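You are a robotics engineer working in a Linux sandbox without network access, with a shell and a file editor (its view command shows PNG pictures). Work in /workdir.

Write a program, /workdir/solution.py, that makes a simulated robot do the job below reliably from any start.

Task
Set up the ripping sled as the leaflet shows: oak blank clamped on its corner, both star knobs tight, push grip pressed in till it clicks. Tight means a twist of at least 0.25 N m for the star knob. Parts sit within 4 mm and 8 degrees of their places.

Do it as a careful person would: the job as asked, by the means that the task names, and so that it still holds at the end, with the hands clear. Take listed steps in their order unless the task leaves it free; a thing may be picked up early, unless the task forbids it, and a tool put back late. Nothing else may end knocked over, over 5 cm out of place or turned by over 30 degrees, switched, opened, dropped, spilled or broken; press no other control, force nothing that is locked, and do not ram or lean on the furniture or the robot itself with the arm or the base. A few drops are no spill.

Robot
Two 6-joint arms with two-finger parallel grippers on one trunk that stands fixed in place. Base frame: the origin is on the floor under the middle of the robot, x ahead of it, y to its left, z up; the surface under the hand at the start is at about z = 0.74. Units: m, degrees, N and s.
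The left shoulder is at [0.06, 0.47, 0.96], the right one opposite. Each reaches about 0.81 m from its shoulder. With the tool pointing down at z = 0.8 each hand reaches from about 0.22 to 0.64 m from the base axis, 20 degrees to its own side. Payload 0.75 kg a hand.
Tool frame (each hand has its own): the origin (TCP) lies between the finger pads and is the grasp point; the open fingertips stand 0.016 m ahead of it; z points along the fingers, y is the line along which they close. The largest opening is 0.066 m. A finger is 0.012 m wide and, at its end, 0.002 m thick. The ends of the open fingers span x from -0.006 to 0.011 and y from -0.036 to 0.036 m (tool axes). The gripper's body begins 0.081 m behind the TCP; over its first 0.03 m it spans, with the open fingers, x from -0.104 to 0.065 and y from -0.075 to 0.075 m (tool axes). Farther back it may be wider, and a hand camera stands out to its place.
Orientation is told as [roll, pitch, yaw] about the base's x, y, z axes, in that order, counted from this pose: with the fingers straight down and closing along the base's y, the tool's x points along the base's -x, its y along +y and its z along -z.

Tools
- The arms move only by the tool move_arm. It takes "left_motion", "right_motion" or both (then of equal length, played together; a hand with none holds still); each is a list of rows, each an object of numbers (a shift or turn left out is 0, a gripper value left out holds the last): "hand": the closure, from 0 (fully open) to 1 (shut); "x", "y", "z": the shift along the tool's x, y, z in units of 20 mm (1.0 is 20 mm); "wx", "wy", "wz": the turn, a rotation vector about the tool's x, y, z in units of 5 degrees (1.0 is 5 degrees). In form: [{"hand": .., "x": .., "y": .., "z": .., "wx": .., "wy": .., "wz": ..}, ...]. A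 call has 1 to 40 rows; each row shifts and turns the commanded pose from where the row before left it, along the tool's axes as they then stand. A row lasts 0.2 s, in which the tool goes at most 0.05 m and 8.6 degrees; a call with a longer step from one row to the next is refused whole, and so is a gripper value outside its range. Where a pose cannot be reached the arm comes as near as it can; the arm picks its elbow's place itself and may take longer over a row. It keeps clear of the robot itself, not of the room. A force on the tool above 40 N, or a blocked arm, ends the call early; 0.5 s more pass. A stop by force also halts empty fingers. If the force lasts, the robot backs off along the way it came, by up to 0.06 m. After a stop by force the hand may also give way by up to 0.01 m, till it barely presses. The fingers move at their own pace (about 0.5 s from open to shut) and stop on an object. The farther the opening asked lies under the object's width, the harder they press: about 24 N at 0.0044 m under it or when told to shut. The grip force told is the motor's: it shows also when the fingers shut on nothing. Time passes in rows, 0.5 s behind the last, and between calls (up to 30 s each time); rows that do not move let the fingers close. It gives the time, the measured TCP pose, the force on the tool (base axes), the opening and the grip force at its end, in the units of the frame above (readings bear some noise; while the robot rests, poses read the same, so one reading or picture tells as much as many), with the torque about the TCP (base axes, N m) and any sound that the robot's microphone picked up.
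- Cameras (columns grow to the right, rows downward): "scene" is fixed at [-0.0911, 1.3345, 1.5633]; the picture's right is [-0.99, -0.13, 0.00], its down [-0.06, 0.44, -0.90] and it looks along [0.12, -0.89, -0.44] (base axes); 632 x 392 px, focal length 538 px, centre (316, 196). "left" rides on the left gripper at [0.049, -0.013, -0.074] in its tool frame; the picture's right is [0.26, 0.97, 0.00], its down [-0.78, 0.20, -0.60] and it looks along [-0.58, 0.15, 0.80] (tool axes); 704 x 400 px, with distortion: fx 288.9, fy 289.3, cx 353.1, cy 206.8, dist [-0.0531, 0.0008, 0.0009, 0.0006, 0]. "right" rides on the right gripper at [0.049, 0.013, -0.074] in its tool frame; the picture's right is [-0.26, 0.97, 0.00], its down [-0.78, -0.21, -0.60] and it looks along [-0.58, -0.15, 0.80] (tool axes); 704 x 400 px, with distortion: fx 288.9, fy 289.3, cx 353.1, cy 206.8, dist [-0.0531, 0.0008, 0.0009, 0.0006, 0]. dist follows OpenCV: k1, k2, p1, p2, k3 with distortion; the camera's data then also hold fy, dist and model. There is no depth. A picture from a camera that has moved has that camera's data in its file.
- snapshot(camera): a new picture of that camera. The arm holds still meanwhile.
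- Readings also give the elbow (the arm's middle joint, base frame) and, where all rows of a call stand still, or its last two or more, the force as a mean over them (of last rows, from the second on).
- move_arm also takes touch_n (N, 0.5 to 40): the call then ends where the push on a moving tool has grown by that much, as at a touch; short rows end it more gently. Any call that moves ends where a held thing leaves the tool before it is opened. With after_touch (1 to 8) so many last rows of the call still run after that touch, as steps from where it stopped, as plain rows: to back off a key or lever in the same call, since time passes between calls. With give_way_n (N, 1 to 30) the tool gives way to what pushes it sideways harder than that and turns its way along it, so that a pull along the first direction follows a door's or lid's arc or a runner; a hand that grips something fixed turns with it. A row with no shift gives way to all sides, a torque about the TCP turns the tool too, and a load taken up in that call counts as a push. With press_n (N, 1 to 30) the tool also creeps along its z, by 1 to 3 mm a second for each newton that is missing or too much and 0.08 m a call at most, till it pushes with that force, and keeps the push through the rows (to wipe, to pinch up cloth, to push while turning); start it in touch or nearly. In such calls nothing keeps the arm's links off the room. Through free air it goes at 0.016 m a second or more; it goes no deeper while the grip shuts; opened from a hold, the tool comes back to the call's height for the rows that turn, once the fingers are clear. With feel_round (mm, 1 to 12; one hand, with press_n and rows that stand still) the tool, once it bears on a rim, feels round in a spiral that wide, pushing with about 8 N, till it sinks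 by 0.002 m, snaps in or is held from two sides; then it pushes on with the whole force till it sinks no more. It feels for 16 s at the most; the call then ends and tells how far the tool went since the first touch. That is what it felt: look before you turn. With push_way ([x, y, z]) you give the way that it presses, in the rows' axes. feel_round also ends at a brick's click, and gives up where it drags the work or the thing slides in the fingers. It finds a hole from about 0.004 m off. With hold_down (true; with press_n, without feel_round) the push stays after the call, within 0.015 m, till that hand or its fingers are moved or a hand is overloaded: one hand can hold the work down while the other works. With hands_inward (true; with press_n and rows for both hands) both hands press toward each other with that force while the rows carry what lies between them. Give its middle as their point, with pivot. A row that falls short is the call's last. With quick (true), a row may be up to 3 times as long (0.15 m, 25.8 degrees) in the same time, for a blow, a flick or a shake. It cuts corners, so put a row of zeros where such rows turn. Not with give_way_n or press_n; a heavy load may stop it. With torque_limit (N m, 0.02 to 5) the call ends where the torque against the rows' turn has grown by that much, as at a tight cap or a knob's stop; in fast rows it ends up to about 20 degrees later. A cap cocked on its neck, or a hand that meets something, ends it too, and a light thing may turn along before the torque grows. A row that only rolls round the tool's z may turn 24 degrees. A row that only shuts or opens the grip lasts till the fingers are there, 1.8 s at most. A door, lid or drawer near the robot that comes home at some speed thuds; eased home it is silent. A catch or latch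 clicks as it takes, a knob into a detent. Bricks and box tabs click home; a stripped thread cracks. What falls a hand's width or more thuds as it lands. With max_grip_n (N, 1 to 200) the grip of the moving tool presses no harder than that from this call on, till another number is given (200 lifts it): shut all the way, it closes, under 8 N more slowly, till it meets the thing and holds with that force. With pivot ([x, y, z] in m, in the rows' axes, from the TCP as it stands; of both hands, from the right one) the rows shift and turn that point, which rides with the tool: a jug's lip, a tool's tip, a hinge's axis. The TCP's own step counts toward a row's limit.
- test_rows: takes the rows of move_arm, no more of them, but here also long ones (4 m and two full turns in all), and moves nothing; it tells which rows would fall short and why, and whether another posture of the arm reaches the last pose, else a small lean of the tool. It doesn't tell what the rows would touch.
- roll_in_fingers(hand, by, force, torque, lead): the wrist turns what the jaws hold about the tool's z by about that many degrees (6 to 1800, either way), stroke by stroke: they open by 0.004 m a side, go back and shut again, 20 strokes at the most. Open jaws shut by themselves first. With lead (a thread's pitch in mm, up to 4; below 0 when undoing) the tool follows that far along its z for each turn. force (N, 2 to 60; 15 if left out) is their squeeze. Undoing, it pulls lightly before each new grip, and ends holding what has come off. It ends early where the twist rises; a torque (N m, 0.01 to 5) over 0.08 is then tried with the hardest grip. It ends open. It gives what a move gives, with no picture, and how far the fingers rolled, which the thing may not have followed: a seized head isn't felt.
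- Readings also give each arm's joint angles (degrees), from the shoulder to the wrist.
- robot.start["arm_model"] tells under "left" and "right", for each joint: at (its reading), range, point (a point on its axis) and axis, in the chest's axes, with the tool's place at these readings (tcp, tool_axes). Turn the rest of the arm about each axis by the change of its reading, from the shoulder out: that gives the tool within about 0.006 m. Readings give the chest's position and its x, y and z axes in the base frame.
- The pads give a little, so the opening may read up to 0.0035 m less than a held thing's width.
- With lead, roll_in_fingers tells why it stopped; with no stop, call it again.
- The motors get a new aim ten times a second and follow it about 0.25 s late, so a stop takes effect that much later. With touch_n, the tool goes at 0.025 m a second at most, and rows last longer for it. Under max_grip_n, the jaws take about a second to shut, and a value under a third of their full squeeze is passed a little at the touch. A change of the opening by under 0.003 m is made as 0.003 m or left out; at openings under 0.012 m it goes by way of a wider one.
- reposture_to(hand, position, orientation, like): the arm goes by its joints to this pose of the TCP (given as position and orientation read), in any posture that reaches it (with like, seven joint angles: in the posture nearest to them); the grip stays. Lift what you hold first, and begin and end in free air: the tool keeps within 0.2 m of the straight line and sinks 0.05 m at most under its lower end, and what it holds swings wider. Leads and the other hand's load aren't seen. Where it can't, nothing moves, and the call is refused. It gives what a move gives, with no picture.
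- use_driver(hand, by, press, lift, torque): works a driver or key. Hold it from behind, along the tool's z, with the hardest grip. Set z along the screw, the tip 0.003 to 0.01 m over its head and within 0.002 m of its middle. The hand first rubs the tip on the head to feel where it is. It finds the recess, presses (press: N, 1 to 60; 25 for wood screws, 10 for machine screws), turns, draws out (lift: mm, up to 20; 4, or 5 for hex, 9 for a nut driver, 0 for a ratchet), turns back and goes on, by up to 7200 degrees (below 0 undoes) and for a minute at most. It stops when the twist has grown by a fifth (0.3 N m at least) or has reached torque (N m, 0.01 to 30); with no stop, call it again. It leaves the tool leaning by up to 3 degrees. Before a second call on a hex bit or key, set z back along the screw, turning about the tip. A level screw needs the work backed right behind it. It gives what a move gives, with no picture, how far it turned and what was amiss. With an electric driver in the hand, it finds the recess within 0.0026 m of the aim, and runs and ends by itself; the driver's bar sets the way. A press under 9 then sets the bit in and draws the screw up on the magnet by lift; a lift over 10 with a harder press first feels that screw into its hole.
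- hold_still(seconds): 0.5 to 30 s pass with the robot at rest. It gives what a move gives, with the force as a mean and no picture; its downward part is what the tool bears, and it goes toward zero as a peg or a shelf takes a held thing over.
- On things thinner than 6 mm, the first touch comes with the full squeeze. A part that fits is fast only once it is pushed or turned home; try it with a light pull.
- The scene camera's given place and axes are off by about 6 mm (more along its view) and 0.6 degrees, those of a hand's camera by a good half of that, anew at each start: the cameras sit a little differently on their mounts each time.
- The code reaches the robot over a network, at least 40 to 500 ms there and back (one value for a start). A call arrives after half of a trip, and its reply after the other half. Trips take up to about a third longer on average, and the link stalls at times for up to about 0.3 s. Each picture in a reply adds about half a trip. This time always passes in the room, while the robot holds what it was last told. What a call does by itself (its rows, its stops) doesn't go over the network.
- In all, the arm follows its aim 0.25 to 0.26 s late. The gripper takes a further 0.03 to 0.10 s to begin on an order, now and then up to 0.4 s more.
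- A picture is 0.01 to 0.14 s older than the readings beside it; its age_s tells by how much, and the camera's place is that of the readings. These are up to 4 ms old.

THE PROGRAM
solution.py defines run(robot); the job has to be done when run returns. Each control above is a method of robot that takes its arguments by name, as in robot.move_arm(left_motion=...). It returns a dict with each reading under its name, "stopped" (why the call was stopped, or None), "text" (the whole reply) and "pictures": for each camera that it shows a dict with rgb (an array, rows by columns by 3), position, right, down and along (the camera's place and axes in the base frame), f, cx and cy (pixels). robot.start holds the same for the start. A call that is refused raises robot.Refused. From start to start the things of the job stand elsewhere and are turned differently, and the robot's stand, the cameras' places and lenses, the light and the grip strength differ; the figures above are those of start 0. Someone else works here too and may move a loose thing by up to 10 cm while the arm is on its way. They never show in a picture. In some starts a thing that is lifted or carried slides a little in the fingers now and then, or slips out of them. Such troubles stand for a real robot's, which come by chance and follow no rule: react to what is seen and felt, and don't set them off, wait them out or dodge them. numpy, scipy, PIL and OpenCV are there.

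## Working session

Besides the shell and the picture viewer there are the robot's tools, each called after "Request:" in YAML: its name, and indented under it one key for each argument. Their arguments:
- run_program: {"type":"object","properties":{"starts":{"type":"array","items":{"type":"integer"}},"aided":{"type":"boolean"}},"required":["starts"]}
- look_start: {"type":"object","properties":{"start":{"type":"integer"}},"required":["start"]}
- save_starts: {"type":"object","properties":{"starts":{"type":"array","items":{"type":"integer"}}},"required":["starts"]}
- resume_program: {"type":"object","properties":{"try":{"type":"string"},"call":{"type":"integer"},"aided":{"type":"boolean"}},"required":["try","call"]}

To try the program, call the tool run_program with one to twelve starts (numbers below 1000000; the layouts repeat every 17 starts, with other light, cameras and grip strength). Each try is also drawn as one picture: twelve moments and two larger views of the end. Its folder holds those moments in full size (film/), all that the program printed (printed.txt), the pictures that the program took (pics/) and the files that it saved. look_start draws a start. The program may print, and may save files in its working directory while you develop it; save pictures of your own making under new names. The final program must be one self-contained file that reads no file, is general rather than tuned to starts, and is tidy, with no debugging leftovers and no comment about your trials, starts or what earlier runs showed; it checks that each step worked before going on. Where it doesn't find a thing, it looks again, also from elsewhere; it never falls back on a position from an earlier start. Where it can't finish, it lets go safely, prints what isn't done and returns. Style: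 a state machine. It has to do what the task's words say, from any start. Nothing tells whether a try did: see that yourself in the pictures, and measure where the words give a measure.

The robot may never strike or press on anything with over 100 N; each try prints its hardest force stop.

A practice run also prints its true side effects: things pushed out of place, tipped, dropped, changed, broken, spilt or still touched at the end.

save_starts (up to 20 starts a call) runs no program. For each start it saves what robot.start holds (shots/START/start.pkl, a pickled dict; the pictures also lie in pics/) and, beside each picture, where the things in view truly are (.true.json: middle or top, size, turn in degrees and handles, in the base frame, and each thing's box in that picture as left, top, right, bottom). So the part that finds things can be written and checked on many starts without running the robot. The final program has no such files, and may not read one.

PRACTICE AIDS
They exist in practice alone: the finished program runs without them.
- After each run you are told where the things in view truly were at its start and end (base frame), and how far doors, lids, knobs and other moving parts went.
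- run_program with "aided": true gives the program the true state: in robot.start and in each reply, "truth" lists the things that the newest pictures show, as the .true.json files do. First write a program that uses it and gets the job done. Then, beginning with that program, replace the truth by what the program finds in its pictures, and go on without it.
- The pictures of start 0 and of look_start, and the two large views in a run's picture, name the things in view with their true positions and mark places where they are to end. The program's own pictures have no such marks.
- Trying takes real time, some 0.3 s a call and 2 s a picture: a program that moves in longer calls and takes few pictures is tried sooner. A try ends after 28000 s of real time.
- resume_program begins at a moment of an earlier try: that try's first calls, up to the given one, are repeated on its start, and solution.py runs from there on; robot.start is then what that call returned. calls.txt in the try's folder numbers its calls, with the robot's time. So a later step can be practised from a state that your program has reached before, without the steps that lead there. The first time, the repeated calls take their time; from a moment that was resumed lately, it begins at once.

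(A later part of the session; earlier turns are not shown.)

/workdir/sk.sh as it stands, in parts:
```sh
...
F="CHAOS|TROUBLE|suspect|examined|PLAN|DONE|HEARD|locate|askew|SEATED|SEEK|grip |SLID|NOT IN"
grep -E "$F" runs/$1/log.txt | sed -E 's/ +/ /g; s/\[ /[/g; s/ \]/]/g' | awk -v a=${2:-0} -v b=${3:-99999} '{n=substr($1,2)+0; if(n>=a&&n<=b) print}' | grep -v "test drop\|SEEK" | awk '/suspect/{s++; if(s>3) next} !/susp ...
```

```bash
cd /workdir && ls && ls runs 2>/dev/null | tail -5; wc -l src/*.py solution.py
```

```text
armfit.py
base.py
build.py
cal13.py
col.py
dev.py
e1.py
e2.py
e3.py
e4.py
e5.py
e6.py
e7.py
ed.py
fingerfit.py
fitlib.py
jl.py
lay.py
lg.sh
lint.py
mkres.py
mont.py
off.py
old_h_plan.py
old_src10
old_src11
old_src12
old_src13
old_src14
old_src15
old_src4
old_src5
old_src6
old_src7
old_src8
old_src9
partfit.py
pics
py
runs
shots
show.py
sk.sh
sledfit.py
sledm.py
solution.py
src
start0
t1.py
t10.py
t11.py
t12.py
t13.py
t14.py
t15.py
t16.py
t17.py
t18.py
t19.py
t2.py
t20.py
t21.py
t22.py
t23.py
t24.py
t25.py
t26.py
t27.py
t28.py
t29.py
t3.py
t30.py
t31.py
t31.sh
t32.py
t33.py
t34.py
t35.py
t36.py
t37.py
t38.py
t39.py
t4.py
t40.py
t41.py
t42.py
t43.py
t44.py
t45.py
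t46.py
t47.py
t48.py
t49.py
t5.py
t50.py
t51.py
t52.py
t53.py
t54.py
t55.py
t56.py
t57.py
t58.py
t59.py
t6.py
t60.py
t61.py
t62.py
t63.py
t7.py
t8.py
t9.py
tfind.py
v
vis.py
x1.py
x10.txt
x11.py
x2.py
x3.py
x4.py
x6.py
x7.py
x8.py
x9.txt
x9b.txt
x9c.txt
xlib.py
044_start166
044_start167
044_start168
044_start169
044_start170
   106 src/a_geom.py
   139 src/b_shape.py
   176 src/c_view.py
    55 src/d_hand.py
   180 src/e_parts.py
   369 src/f_arm.py
   121 src/g_space.py
   317 src/h_find.py
   405 src/i_plan.py
   455 src/j_rig.py
   302 src/k_hands.py
   277 src/l_job.py
    44 src/z_dev.py
  2937 solution.py
  5883 total
```

```bash
cd /workdir && cat src/l_job.py src/k_hands.py
```

```text
from k_hands import *


# ---------------------------------------------------------------- the job

def pair(kind, x, y, z, depth, **more):
    return [Seat(kind, x, side * y, z, depth, **more) for side in (1, -1)]


def leaflet():
    """The leaflet's steps in their order, each with its seats."""
    return [pair(VEE, -32, 70, -8, 8), pair(STOP, -32, 129, -14, 14), [Seat(GRIP, 38, 0, -12.8, 13)],
            pair(POST, 44, 70, -13, 13), [Seat(BLANK, -32, 0, 29, 30, roll=45)], pair(BAR, 10, 70, 50, 26),
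            pair(WASHER, 10, 70, 66, 10, ease=5.5), pair(KNOB, 10, 70, 67.5, 8.5, ease=7.3, sweep=4)]


# Where to aim beside a seat's middle, try after try, in millimetres.
ROSETTE = mm((0, 0), (0, 0), (0, 1.3), (0, -1.3), (1.3, 0), (-1.3, 0))


class Job:
    """The state machine. Each state is a method that gives the next one."""

    MOST_TROUBLES = 10
    MOST_SEARCHES = 3
    MOST_STOPS = 12
    MOST_STATES = 900

    def __init__(self, robot):
        self.rig, self.steps = Hands(robot), leaflet()
        self.foreman = Foreman(self.rig, self.steps)
        self.plan, self.seat, self.seated, self.trouble, self.lost = Plan(), None, None, None, None
        self.troubles = self.doubts = self.tries = self.searches = 0

    def run(self, state):
        for _ in range(self.MOST_STATES):
            say(state.__name__.upper(), "t", round(LOG.get("clock", 0)))  #dev
            keep(self, state)  #dev
            try:
                state = state()
            except (Trouble, ValueError) as trouble:
                say("TROUBLE", trouble, "" if isinstance(trouble, Trouble) else "CRASH" + traceback.format_exc())  #dev
                self.trouble, self.troubles = trouble, self.troubles + 1
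                state = self.recover if self.troubles <= self.MOST_TROUBLES else None
            if state is None:
                break
        self.finish()

    def open_seats(self):
        return next(filter(None, ([seat for seat in step if not seat.done] for step in self.steps)), [])

    def survey(self):
        """Finds the sled, sets the arms by it, and finds the parts and what else stands on the table."""
        sights = self.rig.calibrate()
        self.rig.take_stock(sights)
        self.rig.fill_gaps(sights)
        return self.choose

    def choose(self):
        """Settles what is to be done next."""
        seats, foreman = self.open_seats(), self.foreman
        if not seats:
            return None
        self.seat, self.tries = next((seat for seat in seats if seat.thing), seats[0]), 0
        if self.seat.thing:
            return self.click if self.seat.kind is GRIP else self.tighten if self.seat.tight else self.screw
        if max(foreman.stops.values(), default=0) > self.MOST_STOPS:
            self.trouble = f"no hand gets the {self.seat.kind.name} to its seat"
            return None
        if self.searches >= self.MOST_SEARCHES:
            return None
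        if not self.rig.missing and not foreman.loose(self.seat.kind):
            self.rig.missing.append(Thing(self.seat.kind, self.rig.sled.pose))
        if self.rig.missing:
            return self.seek
        self.plan = foreman.next_move(seats)
        if self.plan is None:
            self.plan = Plan()
            raise Lost(foreman.loose(self.seat.kind)[0])
        tell_plan(self.plan)  #dev
        return self.fetch

    def seek(self):
        """Looks for a part that is missing; one that isn't needed yet is looked for again when its turn comes."""
        thing = self.rig.missing[0]
        if not self.rig.seek(thing.kind, thing.middle, self.searches) and thing.kind is self.seat.kind:
            self.searches += 1
            raise Trouble(f"the {thing.kind.name} isn't to be found")
        self.rig.missing.remove(thing)
        return self.choose

    def fetch(self):
        """Takes the part up."""
        plan = self.plan
        self.foreman.shunned.append(plan.thing.pose @ plan.hold.grasp)
        if self.rig.take(plan.thing, plan.hold, self.doubts > 1):
            self.doubts = 0
            return self.carry
        self.foreman.shunned.pop()
        self.doubts += 1
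        return self.choose

    def carry(self):
        """Brings the part over its goal; plans anew if it has slid in the fingers or the sled has moved."""
        rig, plan = self.rig, self.plan
        thing, hold, sled = plan.thing, plan.hold, rig.sled.pose
        over = shift(z=plan.seat.depth if plan.seat else 0)
        sight = rig.hover(thing, hold, over @ plan.target)
        if plan.seat and thing.kind is not BLANK and rig.fix(sight, 21) is None:
            rig.regain(hold.arm)
            rig.hover(thing, hold, over @ rig.sled.pose @ inv(sled) @ plan.target)
        if plan.seat:
            plan.target = rig.sled.pose @ inv(sled) @ plan.target
        slid = gap(hold.shut, inv(thing.local))
        if norm(slid[3:]) > 7 * DEG or norm(slid[:3]) > 5 * MM or norm(gap(sled, rig.sled.pose)[:2]) > 8 * MM:
            hold.grasp = hold.shut = inv(thing.local)
            hold.cost = 0.0
            planner, seats = self.foreman.planner(thing), self.foreman.seats(thing.kind)
            other = planner.way([hold], plan.seat) if plan.seat else planner.indirect([hold], seats[0])
            if other.hold:
                self.plan = other
                tell_plan(self.plan)  #dev
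                return self.carry
        return self.insert if plan.seat else self.set_down

    def set_down(self):
        """Puts the part on the table, to be taken anew."""
        self.foreman.stops[self.plan.thing.kind] += 1
        self.rig.set_down(self.plan.thing, self.plan.hold, self.plan.target)
        return self.choose

    def insert(self):
        """Puts the part into its seat and lets go of it."""
        rig, plan = self.rig, self.plan
        thing, hold, self.seat = plan.thing, plan.hold, plan.seat
        self.seated, aside = inv(rig.sled.pose) @ plan.target, ROSETTE[self.tries % len(ROSETTE)]
        self.tries, rig.link.clicked = self.tries + 1, False
        put_in = rig.start_thread if thing.kind is KNOB else rig.insert
        if not put_in(thing, hold, plan.seat, self.seated, aside) and not (thing.kind is GRIP and rig.link.clicked):
            plan.seat.misses += 1
            if self.tries > len(ROSETTE):
                raise Trouble(f"the {thing.kind.name} doesn't go in")
            hold.arm.sync()
            hold.arm.glide(shift(z=plan.seat.depth + 0.01 + (plan.target - thing.pose)[2, 3]) @ hold.arm.pose(), 0.006)
            plan.target = rig.sled.pose @ self.seated
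            return self.carry
        thing.place(thing.pose, rig.gauge)
        rig.withdraw(hold)
        if thing.kind is KNOB:
            self.seat.thing = thing
            return self.screw
        return self.check

    def check(self):
        """Looks whether the part sits in its seat; if it doesn't, it counts as loose again."""
        rig, plan = self.rig, self.plan
        clicked = plan.thing.kind is GRIP and rig.link.clicked
        if not rig.is_seated(plan.hold.arm, plan.thing, self.seated) and not clicked:
            raise Trouble(f"the {plan.thing.kind.name} isn't in its seat")
        self.seat.thing = plan.thing
        return self.click if plan.thing.kind is GRIP and not clicked else self.tick

    def tick(self):
        """Ticks the seat off."""
        say("DONE", self.seat.kind.name)  #dev
        self.seat.done, self.foreman.shunned, self.foreman.stops = True, [], collections.Counter()
        self.troubles = self.searches = 0
        return self.choose

    def click(self):
        """Presses the push grip in till it clicks."""
        if not self.rig.push_home(self.seat.thing, self.seat):
            raise Trouble("the push grip hasn't clicked")
        return self.tick

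    def take_knob(self):
        """Takes hold of the knob on its stud for a stroke; gives the hold, the stroke's angle and the knob's axis."""
        rig, seat = self.rig, self.seat
        if seat.stroke is None:
            seat.stroke = self.foreman.planner(seat.thing).stroke(seat)
            say("STROKE", seat.stroke[0].arm.side, seat.stroke[1] / DEG, float(seat.stroke[0].cost), "tilt", math.degrees(math.acos(-seat.stroke[0].grasp[2, 2])))  #dev
        hold, angle = seat.stroke
        return hold, angle, rig.regrip(seat.thing, hold, shift(z=max(seat.height, 0)) @ seat.pose)

    def screw(self):
        """Gives the knob one stroke."""
        rig, seat = self.rig, self.seat
        hold, angle, point = self.take_knob()
        hold.arm.bear(2, point)
        went = rig.orbit(hold.arm, point, angle, 0.02, 2, **({"torque_limit": 0.2} if seat.height < 0.7 * PITCH else {}))
        seat.turned += went
        say("   turned", seat.turned / DEG)  #dev
        rig.release(hold)
        if seat.height < -seat.ease:
            raise Trouble("the star knob doesn't get tight")
        return self.tighten if went < angle - 4 * DEG else self.screw

    def tighten(self):
        """Turns the knob on till it is tight. The other knob, if that was tight before, is then tried once more."""
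        rig, seat = self.rig, self.seat
        hold, _, point = self.take_knob()
        went, twist = rig.tighten(hold.arm, point)
        seat.turned += went
        say("   TWIST", twist, "after", went / DEG, "in all", seat.turned / DEG)  #dev
        rig.release(hold)
        if twist < 1.6 * TIGHT:
            return self.screw
        rig.leave()
        if seat.height > 3 * MM:
            raise Trouble("the star knob binds before it is down")
        for twin in self.steps[-1]:
            twin.done = twin.done and seat.tight
        seat.tight = True
        return self.tick

    def recover(self):
        """Gets the hands free after a trouble."""
        rig = self.rig
        if len(rig.things) < 2:
            return self.survey
        self.lost = self.trouble.thing if isinstance(self.trouble, Lost) else None
        for arm in rig.arms:
            arm.sync()
            load, pinching = rig.load(arm), arm.hand > 0.9 and arm.width > 4 * MM
            if load and pinching and load is not self.lost:
                return self.put_aside
            if pinching:
                arm.grip(min(arm.width + 12 * MM, OPEN))
            self.lost = load or self.lost
        rig.leave()
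        return self.write_off if self.lost else self.choose

    def put_aside(self):
        """Plans to set down the part that a hand still holds after a trouble."""
        thing, hold = self.plan.thing, self.plan.hold
        self.rig.bare[footprints([Thing(thing.kind, self.plan.target)], self.rig.table, 0.01)] = False
        self.rig.lift(thing, hold, 0.03)
        hold.grasp, hold.shut, hold.cost = inv(thing.local), inv(thing.local), 0.0
        plan = self.foreman.planner(thing).indirect([hold], self.foreman.seats(thing.kind)[0])
        self.plan, self.tries = plan if plan.hold else self.plan, 0
        return self.carry

    def write_off(self):
        """Deals with a part that isn't where it was: one that fell right over its seat may have dropped into it."""
        rig, plan, lost = self.rig, self.plan, self.lost
        if lost.carrier in rig.arms and plan.seat and norm((lost.pose - plan.target)[:2, 3]) < 0.02:
            lost.place(lost.pose)
            self.seat, self.seated = plan.seat, inv(rig.sled.pose) @ plan.target
            return self.check
        if not any(seat.thing is lost and seat.turned > 4 * math.pi for seat in self.steps[-1]):
            self.foreman.vacate(lost)
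            rig.miss(lost)
        return self.choose

    def finish(self):
        """Lets go of all, takes the hands away, and tells what isn't done."""
        rig = self.rig
        try:
            for arm in rig.arms:
                if rig.load(arm):
                    rig.lower(rig.load(arm), shift(z=rig.table), 0)
                    rig.load(arm).place(rig.load(arm).pose)
                if arm.hand > 0.9:
                    arm.grip(min(arm.width + 12 * MM, OPEN))
            rig.leave()
            for arm in rig.arms:
                rig.park(arm)
        except Trouble as trouble:
            print("The hands couldn't be taken away:", trouble)
        undone = [seat.kind.name for step in self.steps for seat in step if not seat.done]
        print(f"Not done: {', '.join(undone)} ({self.trouble})" if undone else "The sled is set up.")


def run(robot):
    return debug(robot)  #dev
    job = Job(robot)
    job.run(job.survey)
from j_rig import *


# ---------------------------------------------------------------- handling

TIGHT = 0.25


class Hands(Rig):
    """The motions that the job is made of."""

    def opening(self, hold, tool, most):
        """The widest opening, up to so much over the part's width, at which the hand can come and go."""
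        poses = np.array([shift(*hold.way_out(tool) * way) @ tool for way in mm(0, 10, 22, 35)])
        widths = np.minimum(hold.width + np.arange(most, SLACK - MM, -4 * MM), OPEN)
        return max(widths, key=lambda width: min(self.space.gripper(poses, width).min(), 4 * MM))

    def approach(self, thing, hold, tool, sights=None):
        """Brings the open fingers to just short of a part, by a last look if there are earlier ones."""
        arm, around = hold.arm, self.chart([thing])
        whole, self.space = self.space, around
        width, out = self.opening(hold, tool, (12 if hold.shallow else 24) * MM), hold.way_out(tool)
        above = max((apply(thing.pose, thing.kind.cloud) - apply(tool, PAD)) @ UP) if out[2] == 1 else 0.02
        self.space = whole
        self.travel(arm, arm.joints(shift(*out * (above + 0.022)) @ tool)[0], width)
        arm.glide(shift(*out * 0.018) @ tool)
        self.space = around
        if sights:
            self.locate(thing, [self.look(arm)] + sights)
            tool = thing.pose @ hold.grasp
        arm.glide(shift(*out * (4 if hold.shallow else 1) * MM) @ tool, 0.006)
        return tool

    def take(self, thing, hold, insist):
        """Takes a thing up; tells False, with nothing touched, if the hold doesn't suit the way it turns out to lie."""
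        arm, planned = hold.arm, thing.pose @ hold.grasp
        self.use(arm)
        sights = self.view(arm, thing, planned[:3, :3])
        self.locate(thing, sights)
        tool = thing.pose @ hold.grasp
        before, now = strain(hold, self.chart([thing]), np.array([planned, tool]), Planner.LIFT)
        if now > before + 2 and not insist:
            return False
        tool = self.approach(thing, hold, tool, sights)
        arm.settle(tool, PAD, MM, 1.3 * MM, short=3 * MM * hold.shallow)
        if hold.shallow:
            arm.drop(arm.pose()[2, 3] - tool[2, 3] + 2 * MM)
            arm.bear(2, PAD)
        self.grasp(thing, hold)
        thing.place(self.in_fingers(thing, hold), arm)
        hold.width = hold.least
        self.lift(thing, hold, Planner.LIFT)
        return True

    def lift(self, thing, hold, height):
        """Lifts what the fingers hold; lets go again if that is too heavy to be the part."""
        arm, tool = hold.arm, hold.arm.pose()
        arm.glide(shift(z=height) @ tool)
        self.check_grip(thing, hold)
        if arm.slack()[1] < -2.25 * DEG:
            arm.glide(tool)
            thing.place(thing.pose)
            self.withdraw(hold)
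            raise Lost(thing)

    def grasp(self, thing, hold):
        arm = hold.arm
        arm.grip(0)
        say("   grip", arm.width / MM, "of", hold.least / MM, "tool moved", gap(thing.pose @ hold.grasp, arm.pose()) / U6)  #dev
        if not hold.least - 4.5 * MM < arm.width < hold.width + 4 * MM:
            self.withdraw(hold)
            raise Trouble(f"the fingers missed the {thing.kind.name}")

    def in_fingers(self, thing, hold):
        """A thing's pose once the fingers have squared it up between them."""
        pad = hold.arm.pose() @ shift(*PAD)
        off = gap(pad, thing.pose @ hold.grasp @ shift(*PAD)) * [1, 0, 1, 0, 1, 0]
        return pad @ nudge(off) @ inv(hold.shut @ shift(*PAD))

    def check_grip(self, thing, hold):
        if hold.arm.width < max(hold.width - 12 * MM, 4 * MM):
            raise Lost(thing)

    def release(self, hold):
        hold.arm.sync()
        hold.arm.grip(self.opening(hold, hold.arm.pose(), 12 * MM))

    def withdraw(self, hold):
        """Opens the fingers and takes them off the part."""
        self.release(hold)
        tool = hold.arm.pose()
        hold.arm.glide(shift(*hold.way_out(tool) * 0.035) @ tool, 0.01)
        self.remap()

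    def hover(self, thing, hold, pose):
        """Brings a held part high over a pose, and looks how it sits in the fingers."""
        arm = hold.arm
        q, spare = arm.joints(np.array([shift(z=z) @ pose @ inv(thing.local) for z in mm(55, 40, 20)]))
        self.travel(arm, q[np.argmax(np.r_[spare[:-1] > 6 * MM, True])])
        self.check_grip(thing, hold)
        sight = self.look(arm)
        self.behold(thing, sight)
        return sight

    def lower(self, thing, goal, floor):
        """Lowers a held part, steering it gently, till it is so high over its goal or bears on something; gives its height."""
        arm, aim = thing.carrier, apply(goal, thing.kind.middle)
        while thing.middle[2] > aim[2] + floor:
            before, askew = thing.middle, rotvec(goal[:3, :3] @ thing.pose[:3, :3].T)
            aside = unit((aim - before)[:2]) * np.clip(norm((aim - before)[:2]) - 0.7 * MM, 0, 1.2 * MM)
            turn = frame(rot(unit(askew) * np.clip(norm(askew) - 0.7 * DEG, 0, DEG)))
            down = min(4 * MM, before[2] - aim[2] - floor + 2 * MM)
            arm.follow([shift(*before + [*aside, -down]) @ turn @ shift(*-before) @ arm.pose()], 0.003)
            if thing.middle[2] > before[2] - MM:
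                arm.bear(4, thing.local[:3, 3])
            say("      lower", (thing.middle - aim) / MM, gap(goal, thing.pose)[3:] / DEG, arm.slack() / DEG)  #dev
            if thing.middle[2] > before[2] - MM:
                break
        return thing.middle[2] - aim[2]

    def set_down(self, thing, hold, target):
        """Puts a held thing on the table."""
        arm = hold.arm
        arm.glide(shift(z=6 * MM) @ target @ inv(thing.local), 0.008)
        arm.settle(shift(z=4 * MM) @ target @ inv(thing.local), PAD, 2 * MM, 3 * MM, 3)
        height = self.lower(thing, target, -3 * MM)
        say("   set down", gap(target, thing.pose) / U6)  #dev
        if height > 5 * MM:
            raise Trouble("the spot on the table isn't free")
        thing.place(shift(*(thing.middle - apply(target, thing.kind.middle))[:2]) @ target)
        self.withdraw(hold)

    def enter(self, thing, hold, seat, seated, aside):
        """Lines a held part up over its seat, which is given in the sled's frame, and starts it in; gives that in the room."""
        arm, goal, over = hold.arm, self.sled.pose @ seated, shift(*aside, seat.depth + 7 * MM)
        for _ in range(3):
            arm.glide(over @ goal @ inv(thing.local), 0.008)
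            self.check_grip(thing, hold)
            goal = self.observe(thing, seated)
            if norm(gap(over @ goal, thing.pose) / [1, 1, 2, 12, 12, 12]) < 6 * MM:
                break
        self.dip(thing, shift(*aside, seat.depth) @ goal)
        return shift(*aside) @ goal

    def dip(self, thing, mouth):
        """Brings a held part to just over the mouth of its seat, and dips it in."""
        arm = thing.carrier
        arm.settle(mouth @ inv(thing.local), thing.local[:3, 3], 0.4 * MM, 1.5 * MM, 9, 3 * MM)
        arm.drop(thing.pose[2, 3] - mouth[2, 3] + 1.5 * MM)
        say("   entered", (thing.pose - mouth)[:3, 3] / MM)  #dev

    def insert(self, thing, hold, seat, seated, aside):
        """Puts a held part into its seat; tells whether it went far enough in to be let go."""
        arm, enough = hold.arm, min(seat.depth - 3.5 * MM, 6.5 * MM)
        goal = self.enter(thing, hold, seat, seated, aside)
        height = self.lower(thing, goal, seat.ease - MM)
        for _ in range(2):
            if height > seat.depth - 2.5 * MM and norm((thing.pose - goal)[:2, 3]) > 0.9 * MM:
                say("   REDIP")  #dev
                self.dip(thing, shift(z=height + MM) @ goal)
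                height = self.lower(thing, goal, seat.ease - MM)
        if height > enough and thing.kind not in (WASHER, BLANK):
            arm.feel(8, 3)
            self.gauge.loosen(3 * MM, DEG)
            say("   felt", (thing.middle - apply(goal, thing.kind.middle)) / MM)  #dev
            self.lower(thing, shift(*(thing.pose - goal)[:2, 3]) @ goal, seat.ease - MM)
        self.check_grip(thing, hold)
        goal = self.observe(thing, seated)
        off = thing.middle - apply(goal, thing.kind.middle)
        if thing.kind is WASHER and norm(off[:2]) < min(1.3 + 0.1 * seat.misses, 2) * MM:
            # The fingertips reach lower than the washer, and come to rest on the bar first.
            resting_height = hold.overhang(inv(thing.local)) + (2 + 0.3 * seat.misses) * MM
            enough = np.clip(resting_height, enough, seat.depth - 0.7 * MM)
        inside = off[2] < enough and norm(gap(goal, thing.pose)[3:5]) < 14 * DEG
        say("   IN" if inside else "   NOT IN", off / MM, gap(goal, thing.pose)[3:] / DEG, "enough", enough / MM)  #dev
        if thing.kind is BLANK and inside:
            arm.settle(goal @ inv(thing.local), thing.local[:3, 3], 1.2 * MM, 2 * MM, 4)
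        self.park(self.other(arm))
        return inside

    def start_thread(self, thing, hold, seat, seated, aside):
        """Sets a held knob on its stud and turns it with a light push; tells whether the thread has caught it."""
        arm, point = hold.arm, apply(thing.local, mm(0, 0, 18))
        goal = self.enter(thing, hold, seat, seated, aside)
        self.lower(thing, goal, seat.depth)
        arm.bear(3, point)
        say("   bears", (thing.pose - goal)[:3, 3] / MM)  #dev
        seat.turned = self.orbit(arm, point, 60 * DEG, 0.01, 3)
        say("   threaded", (thing.pose - goal)[:3, 3] / MM)  #dev
        if arm.is_held(point):
            return True
        self.orbit(arm, point, -seat.turned - 8 * DEG, 0.01)
        return False

    def push_home(self, thing, seat):
        """Presses on the top of a seated part with the shut fingertips till it clicks; tells whether it did."""
        self.remap(thing)
        top, pushes = apply(self.sled.pose @ seat.pose, [0, 0, thing.kind.cloud[:, 2].max()]), []
        tips = mm((-1.3, 0, 16), (8.4, 0, 16))
        for arm, yaw, tilt in itertools.product(self.arms, circle(12), np.arange(-48, 49, 6) * DEG):
            turn = rot_z(heading(top - arm.shoulder) + yaw) @ rot_y(tilt) @ DOWN
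            point = tips[(tips @ turn[2]).argmin()] if tilt else tips.mean(0)
            hold = Hold(arm, thing.kind, inv(thing.pose) @ frame(turn, top - turn @ point), 0.0, 0)
            hold.cost = strain(hold, self.space, thing.pose @ hold.grasp, 0.04) + 2 * abs(math.sin(yaw))
            pushes.append((hold, point))
        hold, point = min(pushes, key=lambda push: push[0].cost)
        if hold.cost == np.inf:
            raise Trouble(f"no hand can press on the {thing.kind.name}")
        arm = hold.arm
        self.use(arm)
        self.locate(thing, self.view(arm, thing, (thing.pose @ hold.grasp)[:3, :3]))
        tool = thing.pose @ hold.grasp
        self.travel(arm, arm.joints(shift(z=0.025) @ tool)[0], 0.0)
        arm.glide(shift(z=4 * MM) @ tool, 0.006)
        arm.settle(shift(z=3 * MM) @ tool, point, 0.8 * MM, 2 * MM)
        arm.glide(shift(z=-MM) @ tool, 0.003)
        self.link.clicked = False
        for force in (4, 8, 13, 18, 24, 30, 34):
            arm.bear(force, point)
            off = apply(arm.pose(), point) - apply(tool, point)
            say("   push", force, off / MM, np.array(arm.readings["wrist_force"]))  #dev
            if self.link.clicked or norm(off[:2]) > 7 * MM:
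                break
        arm.sync()
        arm.glide(shift(z=0.03) @ arm.pose())
        self.gauge.loosen(2 * MM, DEG)
        return self.link.clicked

    def orbit(self, arm, point, angle, pace, force=0, **options):
        """Turns the hand clockwise round the upright through a point of it; gives how far it went before any stop."""
        done = 0.0
        while abs(angle - done) > 3 * DEG:
            step = float(np.clip(angle - done, -65 * DEG, 65 * DEG))
            start, axis = arm.pose(), shift(*apply(arm.pose(), point))
            poses = [axis @ frame(rot_z(-a)) @ inv(axis) @ start for a in np.linspace(0, step, 8)[1:]]
            stopped = arm.follow(poses, pace, force, **options)
            went = -rotvec(arm.pose()[:3, :3] @ start[:3, :3].T)[2]
            say("      orbit", went / DEG, (apply(arm.pose(), point) - axis[:3, 3]) / MM, arm.slack() / DEG, "twist", self.twist(arm, point), stopped and self.link.reply["stopped"][:90])  #dev
            done += went
            if stopped or abs(went) < abs(step) / 2 or self.twist(arm, point) > 1.3 * TIGHT:
                break
        return done

    def twist(self, arm, point):
        """The torque against a clockwise turn round the upright through a point of the tool."""
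        lever = arm.pose()[:3, :3] @ point
        return float(arm.readings["ft_torque"][2] - np.cross(lever, arm.readings["wrist_force"])[2])

    def spot_knob(self, thing, sights, rise):
        """Sets the place of a knob on its stud by pictures, given how sure its height is; tells whether it is there."""
        pose = thing.pose
        starts = [pose @ frame(rot_z(a)) for a in np.arange(0, 60, 15) * DEG]
        match = best(lay_over(KNOB, start, resting(KNOB, start, 2, 10, rise, 0.5), sights, bodies(self.things, thing),
                              (6, 4, 2, 1.2, 0.8)) for start in starts)
        say("   knob", match.score, match.count, gap(pose, match.pose)[:3] / MM)  #dev
        shown("knob", (KNOB, match.pose))  #dev
        if match.merit > 0.42:
            thing.place(frame(pose[:3, :3], match.pose[:3, 3]), self.gauge)
        return match.merit > 0.42

    def regrip(self, thing, hold, seated):
        """Takes a knob on its stud anew, which is given in the sled's frame; gives the knob's axis as a point of the tool."""
        arm, pose = hold.arm, self.sled.pose @ seated
        pose[:2, 3] = thing.pose[:2, 3]
        tool, axis = pose @ hold.grasp, shift(*pose[:3, 3])
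        thing.place(pose, self.gauge)
        back = rotvec(tool[:3, :3] @ arm.pose()[:3, :3].T)[2] % (2 * math.pi)
        off = gap(axis @ frame(rot_z(back)) @ inv(axis) @ arm.pose(), tool)
        near = norm(off[:3]) < 6 * MM and norm(off[3:]) < 6 * DEG and back < 270 * DEG
        if near:
            arm.follow([axis @ frame(rot_z(a - back)) @ inv(axis) @ tool for a in np.linspace(0, back, 25)[1:]], 0.03)
        if not near or not self.spot_knob(thing, [self.look(arm)], 0.8):
            self.leave()
            self.use(arm)
            sights = self.view(arm, thing, tool[:3, :3])
            if self.fix(sights[0], 21) is None:
                self.regain(arm)
            thing.place(self.sled.pose @ seated, self.gauge)
            if not (self.spot_knob(thing, sights, 0.8) or self.spot_knob(thing, self.tour(arm, thing.middle, CLOSE_VIEWS), 3)):
                raise Lost(thing)
            self.approach(thing, hold, thing.pose @ hold.grasp)
            self.spot_knob(thing, [self.look(arm)], 0.8)
        arm.settle(thing.pose @ hold.grasp, PAD, MM, 1.5 * MM, 4)
        self.grasp(thing, hold)
        return apply(inv(arm.pose()), apply(self.in_fingers(thing, hold), mm(0, 0, 18)))

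    def tighten(self, arm, point):
        """Turns a knob on by small steps, bearing down so that the sled stays; gives how far, and the most twist held."""
        arm.bear(8, point)
        turned, twists, held = 0.0, [0.0], 0.0
        while len(twists) < 15 and held < 2 * TIGHT:
            turned += self.orbit(arm, point, 3.5 * DEG, 0.005, 8)
            twists.append(self.twist(arm, point))
            held = max(held, min(twists[-2:]))
        return turned, held

    def leave(self):
        """Lifts both hands clear of whatever they are close to."""
        self.remap()
        for arm in self.arms:
            if self.space.gripper(arm.pose(), arm.width) < 12 * MM:
                arm.glide(shift(z=0.035) @ arm.pose(), 0.01)
```

```bash
cd /workdir && cat build.py lg.sh && grep -n "NOT IN\|REDIP\|SEATED" runs/044_start*/printed.txt | head -80
```

```text
"""python build.py [final] [lastletter extra.py ...]: lines ending in #dev are dropped from the final build"""
import sys,glob,re
args=sys.argv[1:]; final=bool(args) and args[0]=='final'; args=args[final:]
out=[]
files=sorted(glob.glob('/workdir/src/[a-z]_*.py'))
if args: files=[f for f in files if f.split('/')[-1][0]<=args[0]]+args[1:]
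for f in files:
    s=open(f).read(); s=re.sub(r'^from [a-z]_\w+ import \*\n+','',s)
    if final: s='\n'.join(l for l in s.split('\n') if not l.rstrip().endswith('#dev'))
    out.append(s.strip('\n'))
open('/workdir/solution.py','w').write('\n\n\n'.join(out)+'\n')
#!/bin/bash
# lg.sh RUN a b [grep -v pattern]
awk -v a=$2 -v b=$3 '{n=substr($1,2)+0; if(n>=a&&n<=b) print}' runs/$1/log.txt | grep -Ev "${4:-XXXX}" | sed -E 's/ +/ /g; s/\[ /[/g; s/ \]/]/g' | cut -c1-${W:-170}
runs/044_start170/printed.txt:2:[256]    NOT IN [ 3.3 -0.6 12.5] [ 0.3 13.1 -1.6] enough 6.50
runs/044_start170/printed.txt:3:[327]    NOT IN [ 3.   2.1 10.7] [ 1.1 -3.3  0.4] enough 6.50
```

```bash
cd /workdir && for s in 165 166 167 168 169 170; do echo "== $s"; grep -c . runs/044_start$s/calls.txt; tail -1 runs/044_start$s/calls.txt | cut -c1-100; grep -E "TROUBLE|NOT IN|REDIP|felt|TWIST|CRASH" runs/044_start$s/log.txt | sed -E 's/ +/ /g' | cut -c1-150; done
```

```text
== 165
1044
1044 1658.6 s move_arm
[345] REDIP
[697] TWIST 0.09 after 49.00 in all 2049.25
[723] TWIST 0.56 after 27.60 in all 2243.85
[948] TWIST 0.10 after 49.21 in all 1950.32
[984] TWIST 0.08 after 49.69 in all 2070.03
[1021] TWIST 0.52 after 21.49 in all 2216.35
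[1040] TWIST 0.59 after 10.50 in all 2254.35
== 166
1097
1097 1746.2 s move_arm
[739] TWIST 0.54 after 8.10 in all 2204.09
[1044] TWIST 0.11 after 49.51 in all 2113.24
[1077] TWIST 0.54 after 39.66 in all 2217.45
[1093] TWIST 0.56 after 11.29 in all 2215.37
== 167
1215
1215 2062.8 s move_arm
[150] REDIP
[554] TROUBLE stopped in row 5 (right hand): the held thing left the tool; the commanded pose is now the measured one 
[905] TWIST 0.10 after 49.15 in all 2170.16
[928] TWIST 0.54 after 20.76 in all 2293.36
[1154] TWIST 0.09 after 47.41 in all 1926.43
[1192] TWIST 0.51 after 21.07 in all 2214.55
[1211] TWIST 0.52 after 5.24 in all 2298.60
== 168
1043
1043 1718.4 s move_arm
[92] REDIP
[747] TWIST 0.53 after 11.75 in all 2213.16
[975] TWIST 0.10 after 49.47 in all 1912.41
[1017] TWIST 0.63 after 5.39 in all 2222.03
[1039] TWIST 0.56 after 15.05 in all 2228.21
== 169
1116
1116 1731.1 s move_arm
[393] REDIP
[857] TWIST 0.52 after 21.23 in all 2306.18
[1054] TWIST 0.09 after 48.95 in all 1927.39
[1090] TWIST 0.50 after 20.53 in all 2221.11
[1112] TWIST 0.52 after 27.94 in all 2334.12
== 170
1033
1033 1866.5 s move_arm
[252] felt: None
[253] felt [ 0. -1.7 12.4]
[256] NOT IN [ 3.3 -0.6 12.5] [ 0.3 13.1 -1.6] enough 6.50
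[298] REDIP
[310] REDIP
[323] felt: None
[324] felt [-0.9 2.1 10.7]
[327] NOT IN [ 3. 2.1 10.7] [ 1.1 -3.3 0.4] enough 6.50
[519] REDIP
[584] REDIP
[828] TWIST 0.55 after 28.47 in all 2239.51
[1010] TWIST 0.54 after 26.06 in all 2234.14
[1029] TWIST 0.58 after 4.90 in all 2244.40
```

```bash
cd /workdir && python build.py final && ./py lint.py; grep -n "say(\|LOG\|traceback\|#dev\|shown(\|tell_plan\|keep(\|debug" solution.py | head; wc -l solution.py; head -60 solution.py; ./py -c "import solution; print('ok')"
```

```text
unused []
unknown attrs ['BINS', 'CELL', 'FAR', 'LAYER', 'LIFT', 'MOST_SEARCHES', 'MOST_STATES', 'MOST_STOPS', 'MOST_TROUBLES', 'SCATTER', 'X']
long lines []
2831 solution.py
import collections
import functools
import itertools
import math

import cv2
import numpy as np
from scipy.spatial.transform import Rotation

MM = 0.001
DEG = math.pi / 180
UP = np.array([0.0, 0.0, 1.0])


# ---------------------------------------------------------------- rigid motions

def rot(vector):
    return cv2.Rodrigues(np.asarray(vector, float))[0]


def rot_x(a):
    c, s = math.cos(a), math.sin(a)
    return np.array([[1, 0, 0], [0, c, -s], [0, s, c]])


def rot_y(a):
    c, s = math.cos(a), math.sin(a)
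    return np.array([[c, 0, s], [0, 1, 0], [-s, 0, c]])


def rot_z(a):
    c, s = math.cos(a), math.sin(a)
    return np.array([[c, -s, 0], [s, c, 0], [0, 0, 1]])


def rotvec(R):
    v = np.array([R[2, 1] - R[1, 2], R[0, 2] - R[2, 0], R[1, 0] - R[0, 1]]) / 2
    s, c = math.sqrt(v @ v), (R[0, 0] + R[1, 1] + R[2, 2] - 1) / 2
    if c < -0.9:
        return Rotation.from_matrix(R).as_rotvec()
    return v if s < 1e-9 else v * math.atan2(s, c) / s


def frame(R=None, p=(0, 0, 0)):
    T = np.eye(4)
    if R is not None:
        T[:3, :3] = R
    T[:3, 3] = p
    return T


def shift(x=0.0, y=0.0, z=0.0):
    return frame(None, (x, y, z))


def inv(T):
    return frame(T[:3, :3].T, -T[:3, :3].T @ T[:3, 3])


def apply(T, points):
ok
```

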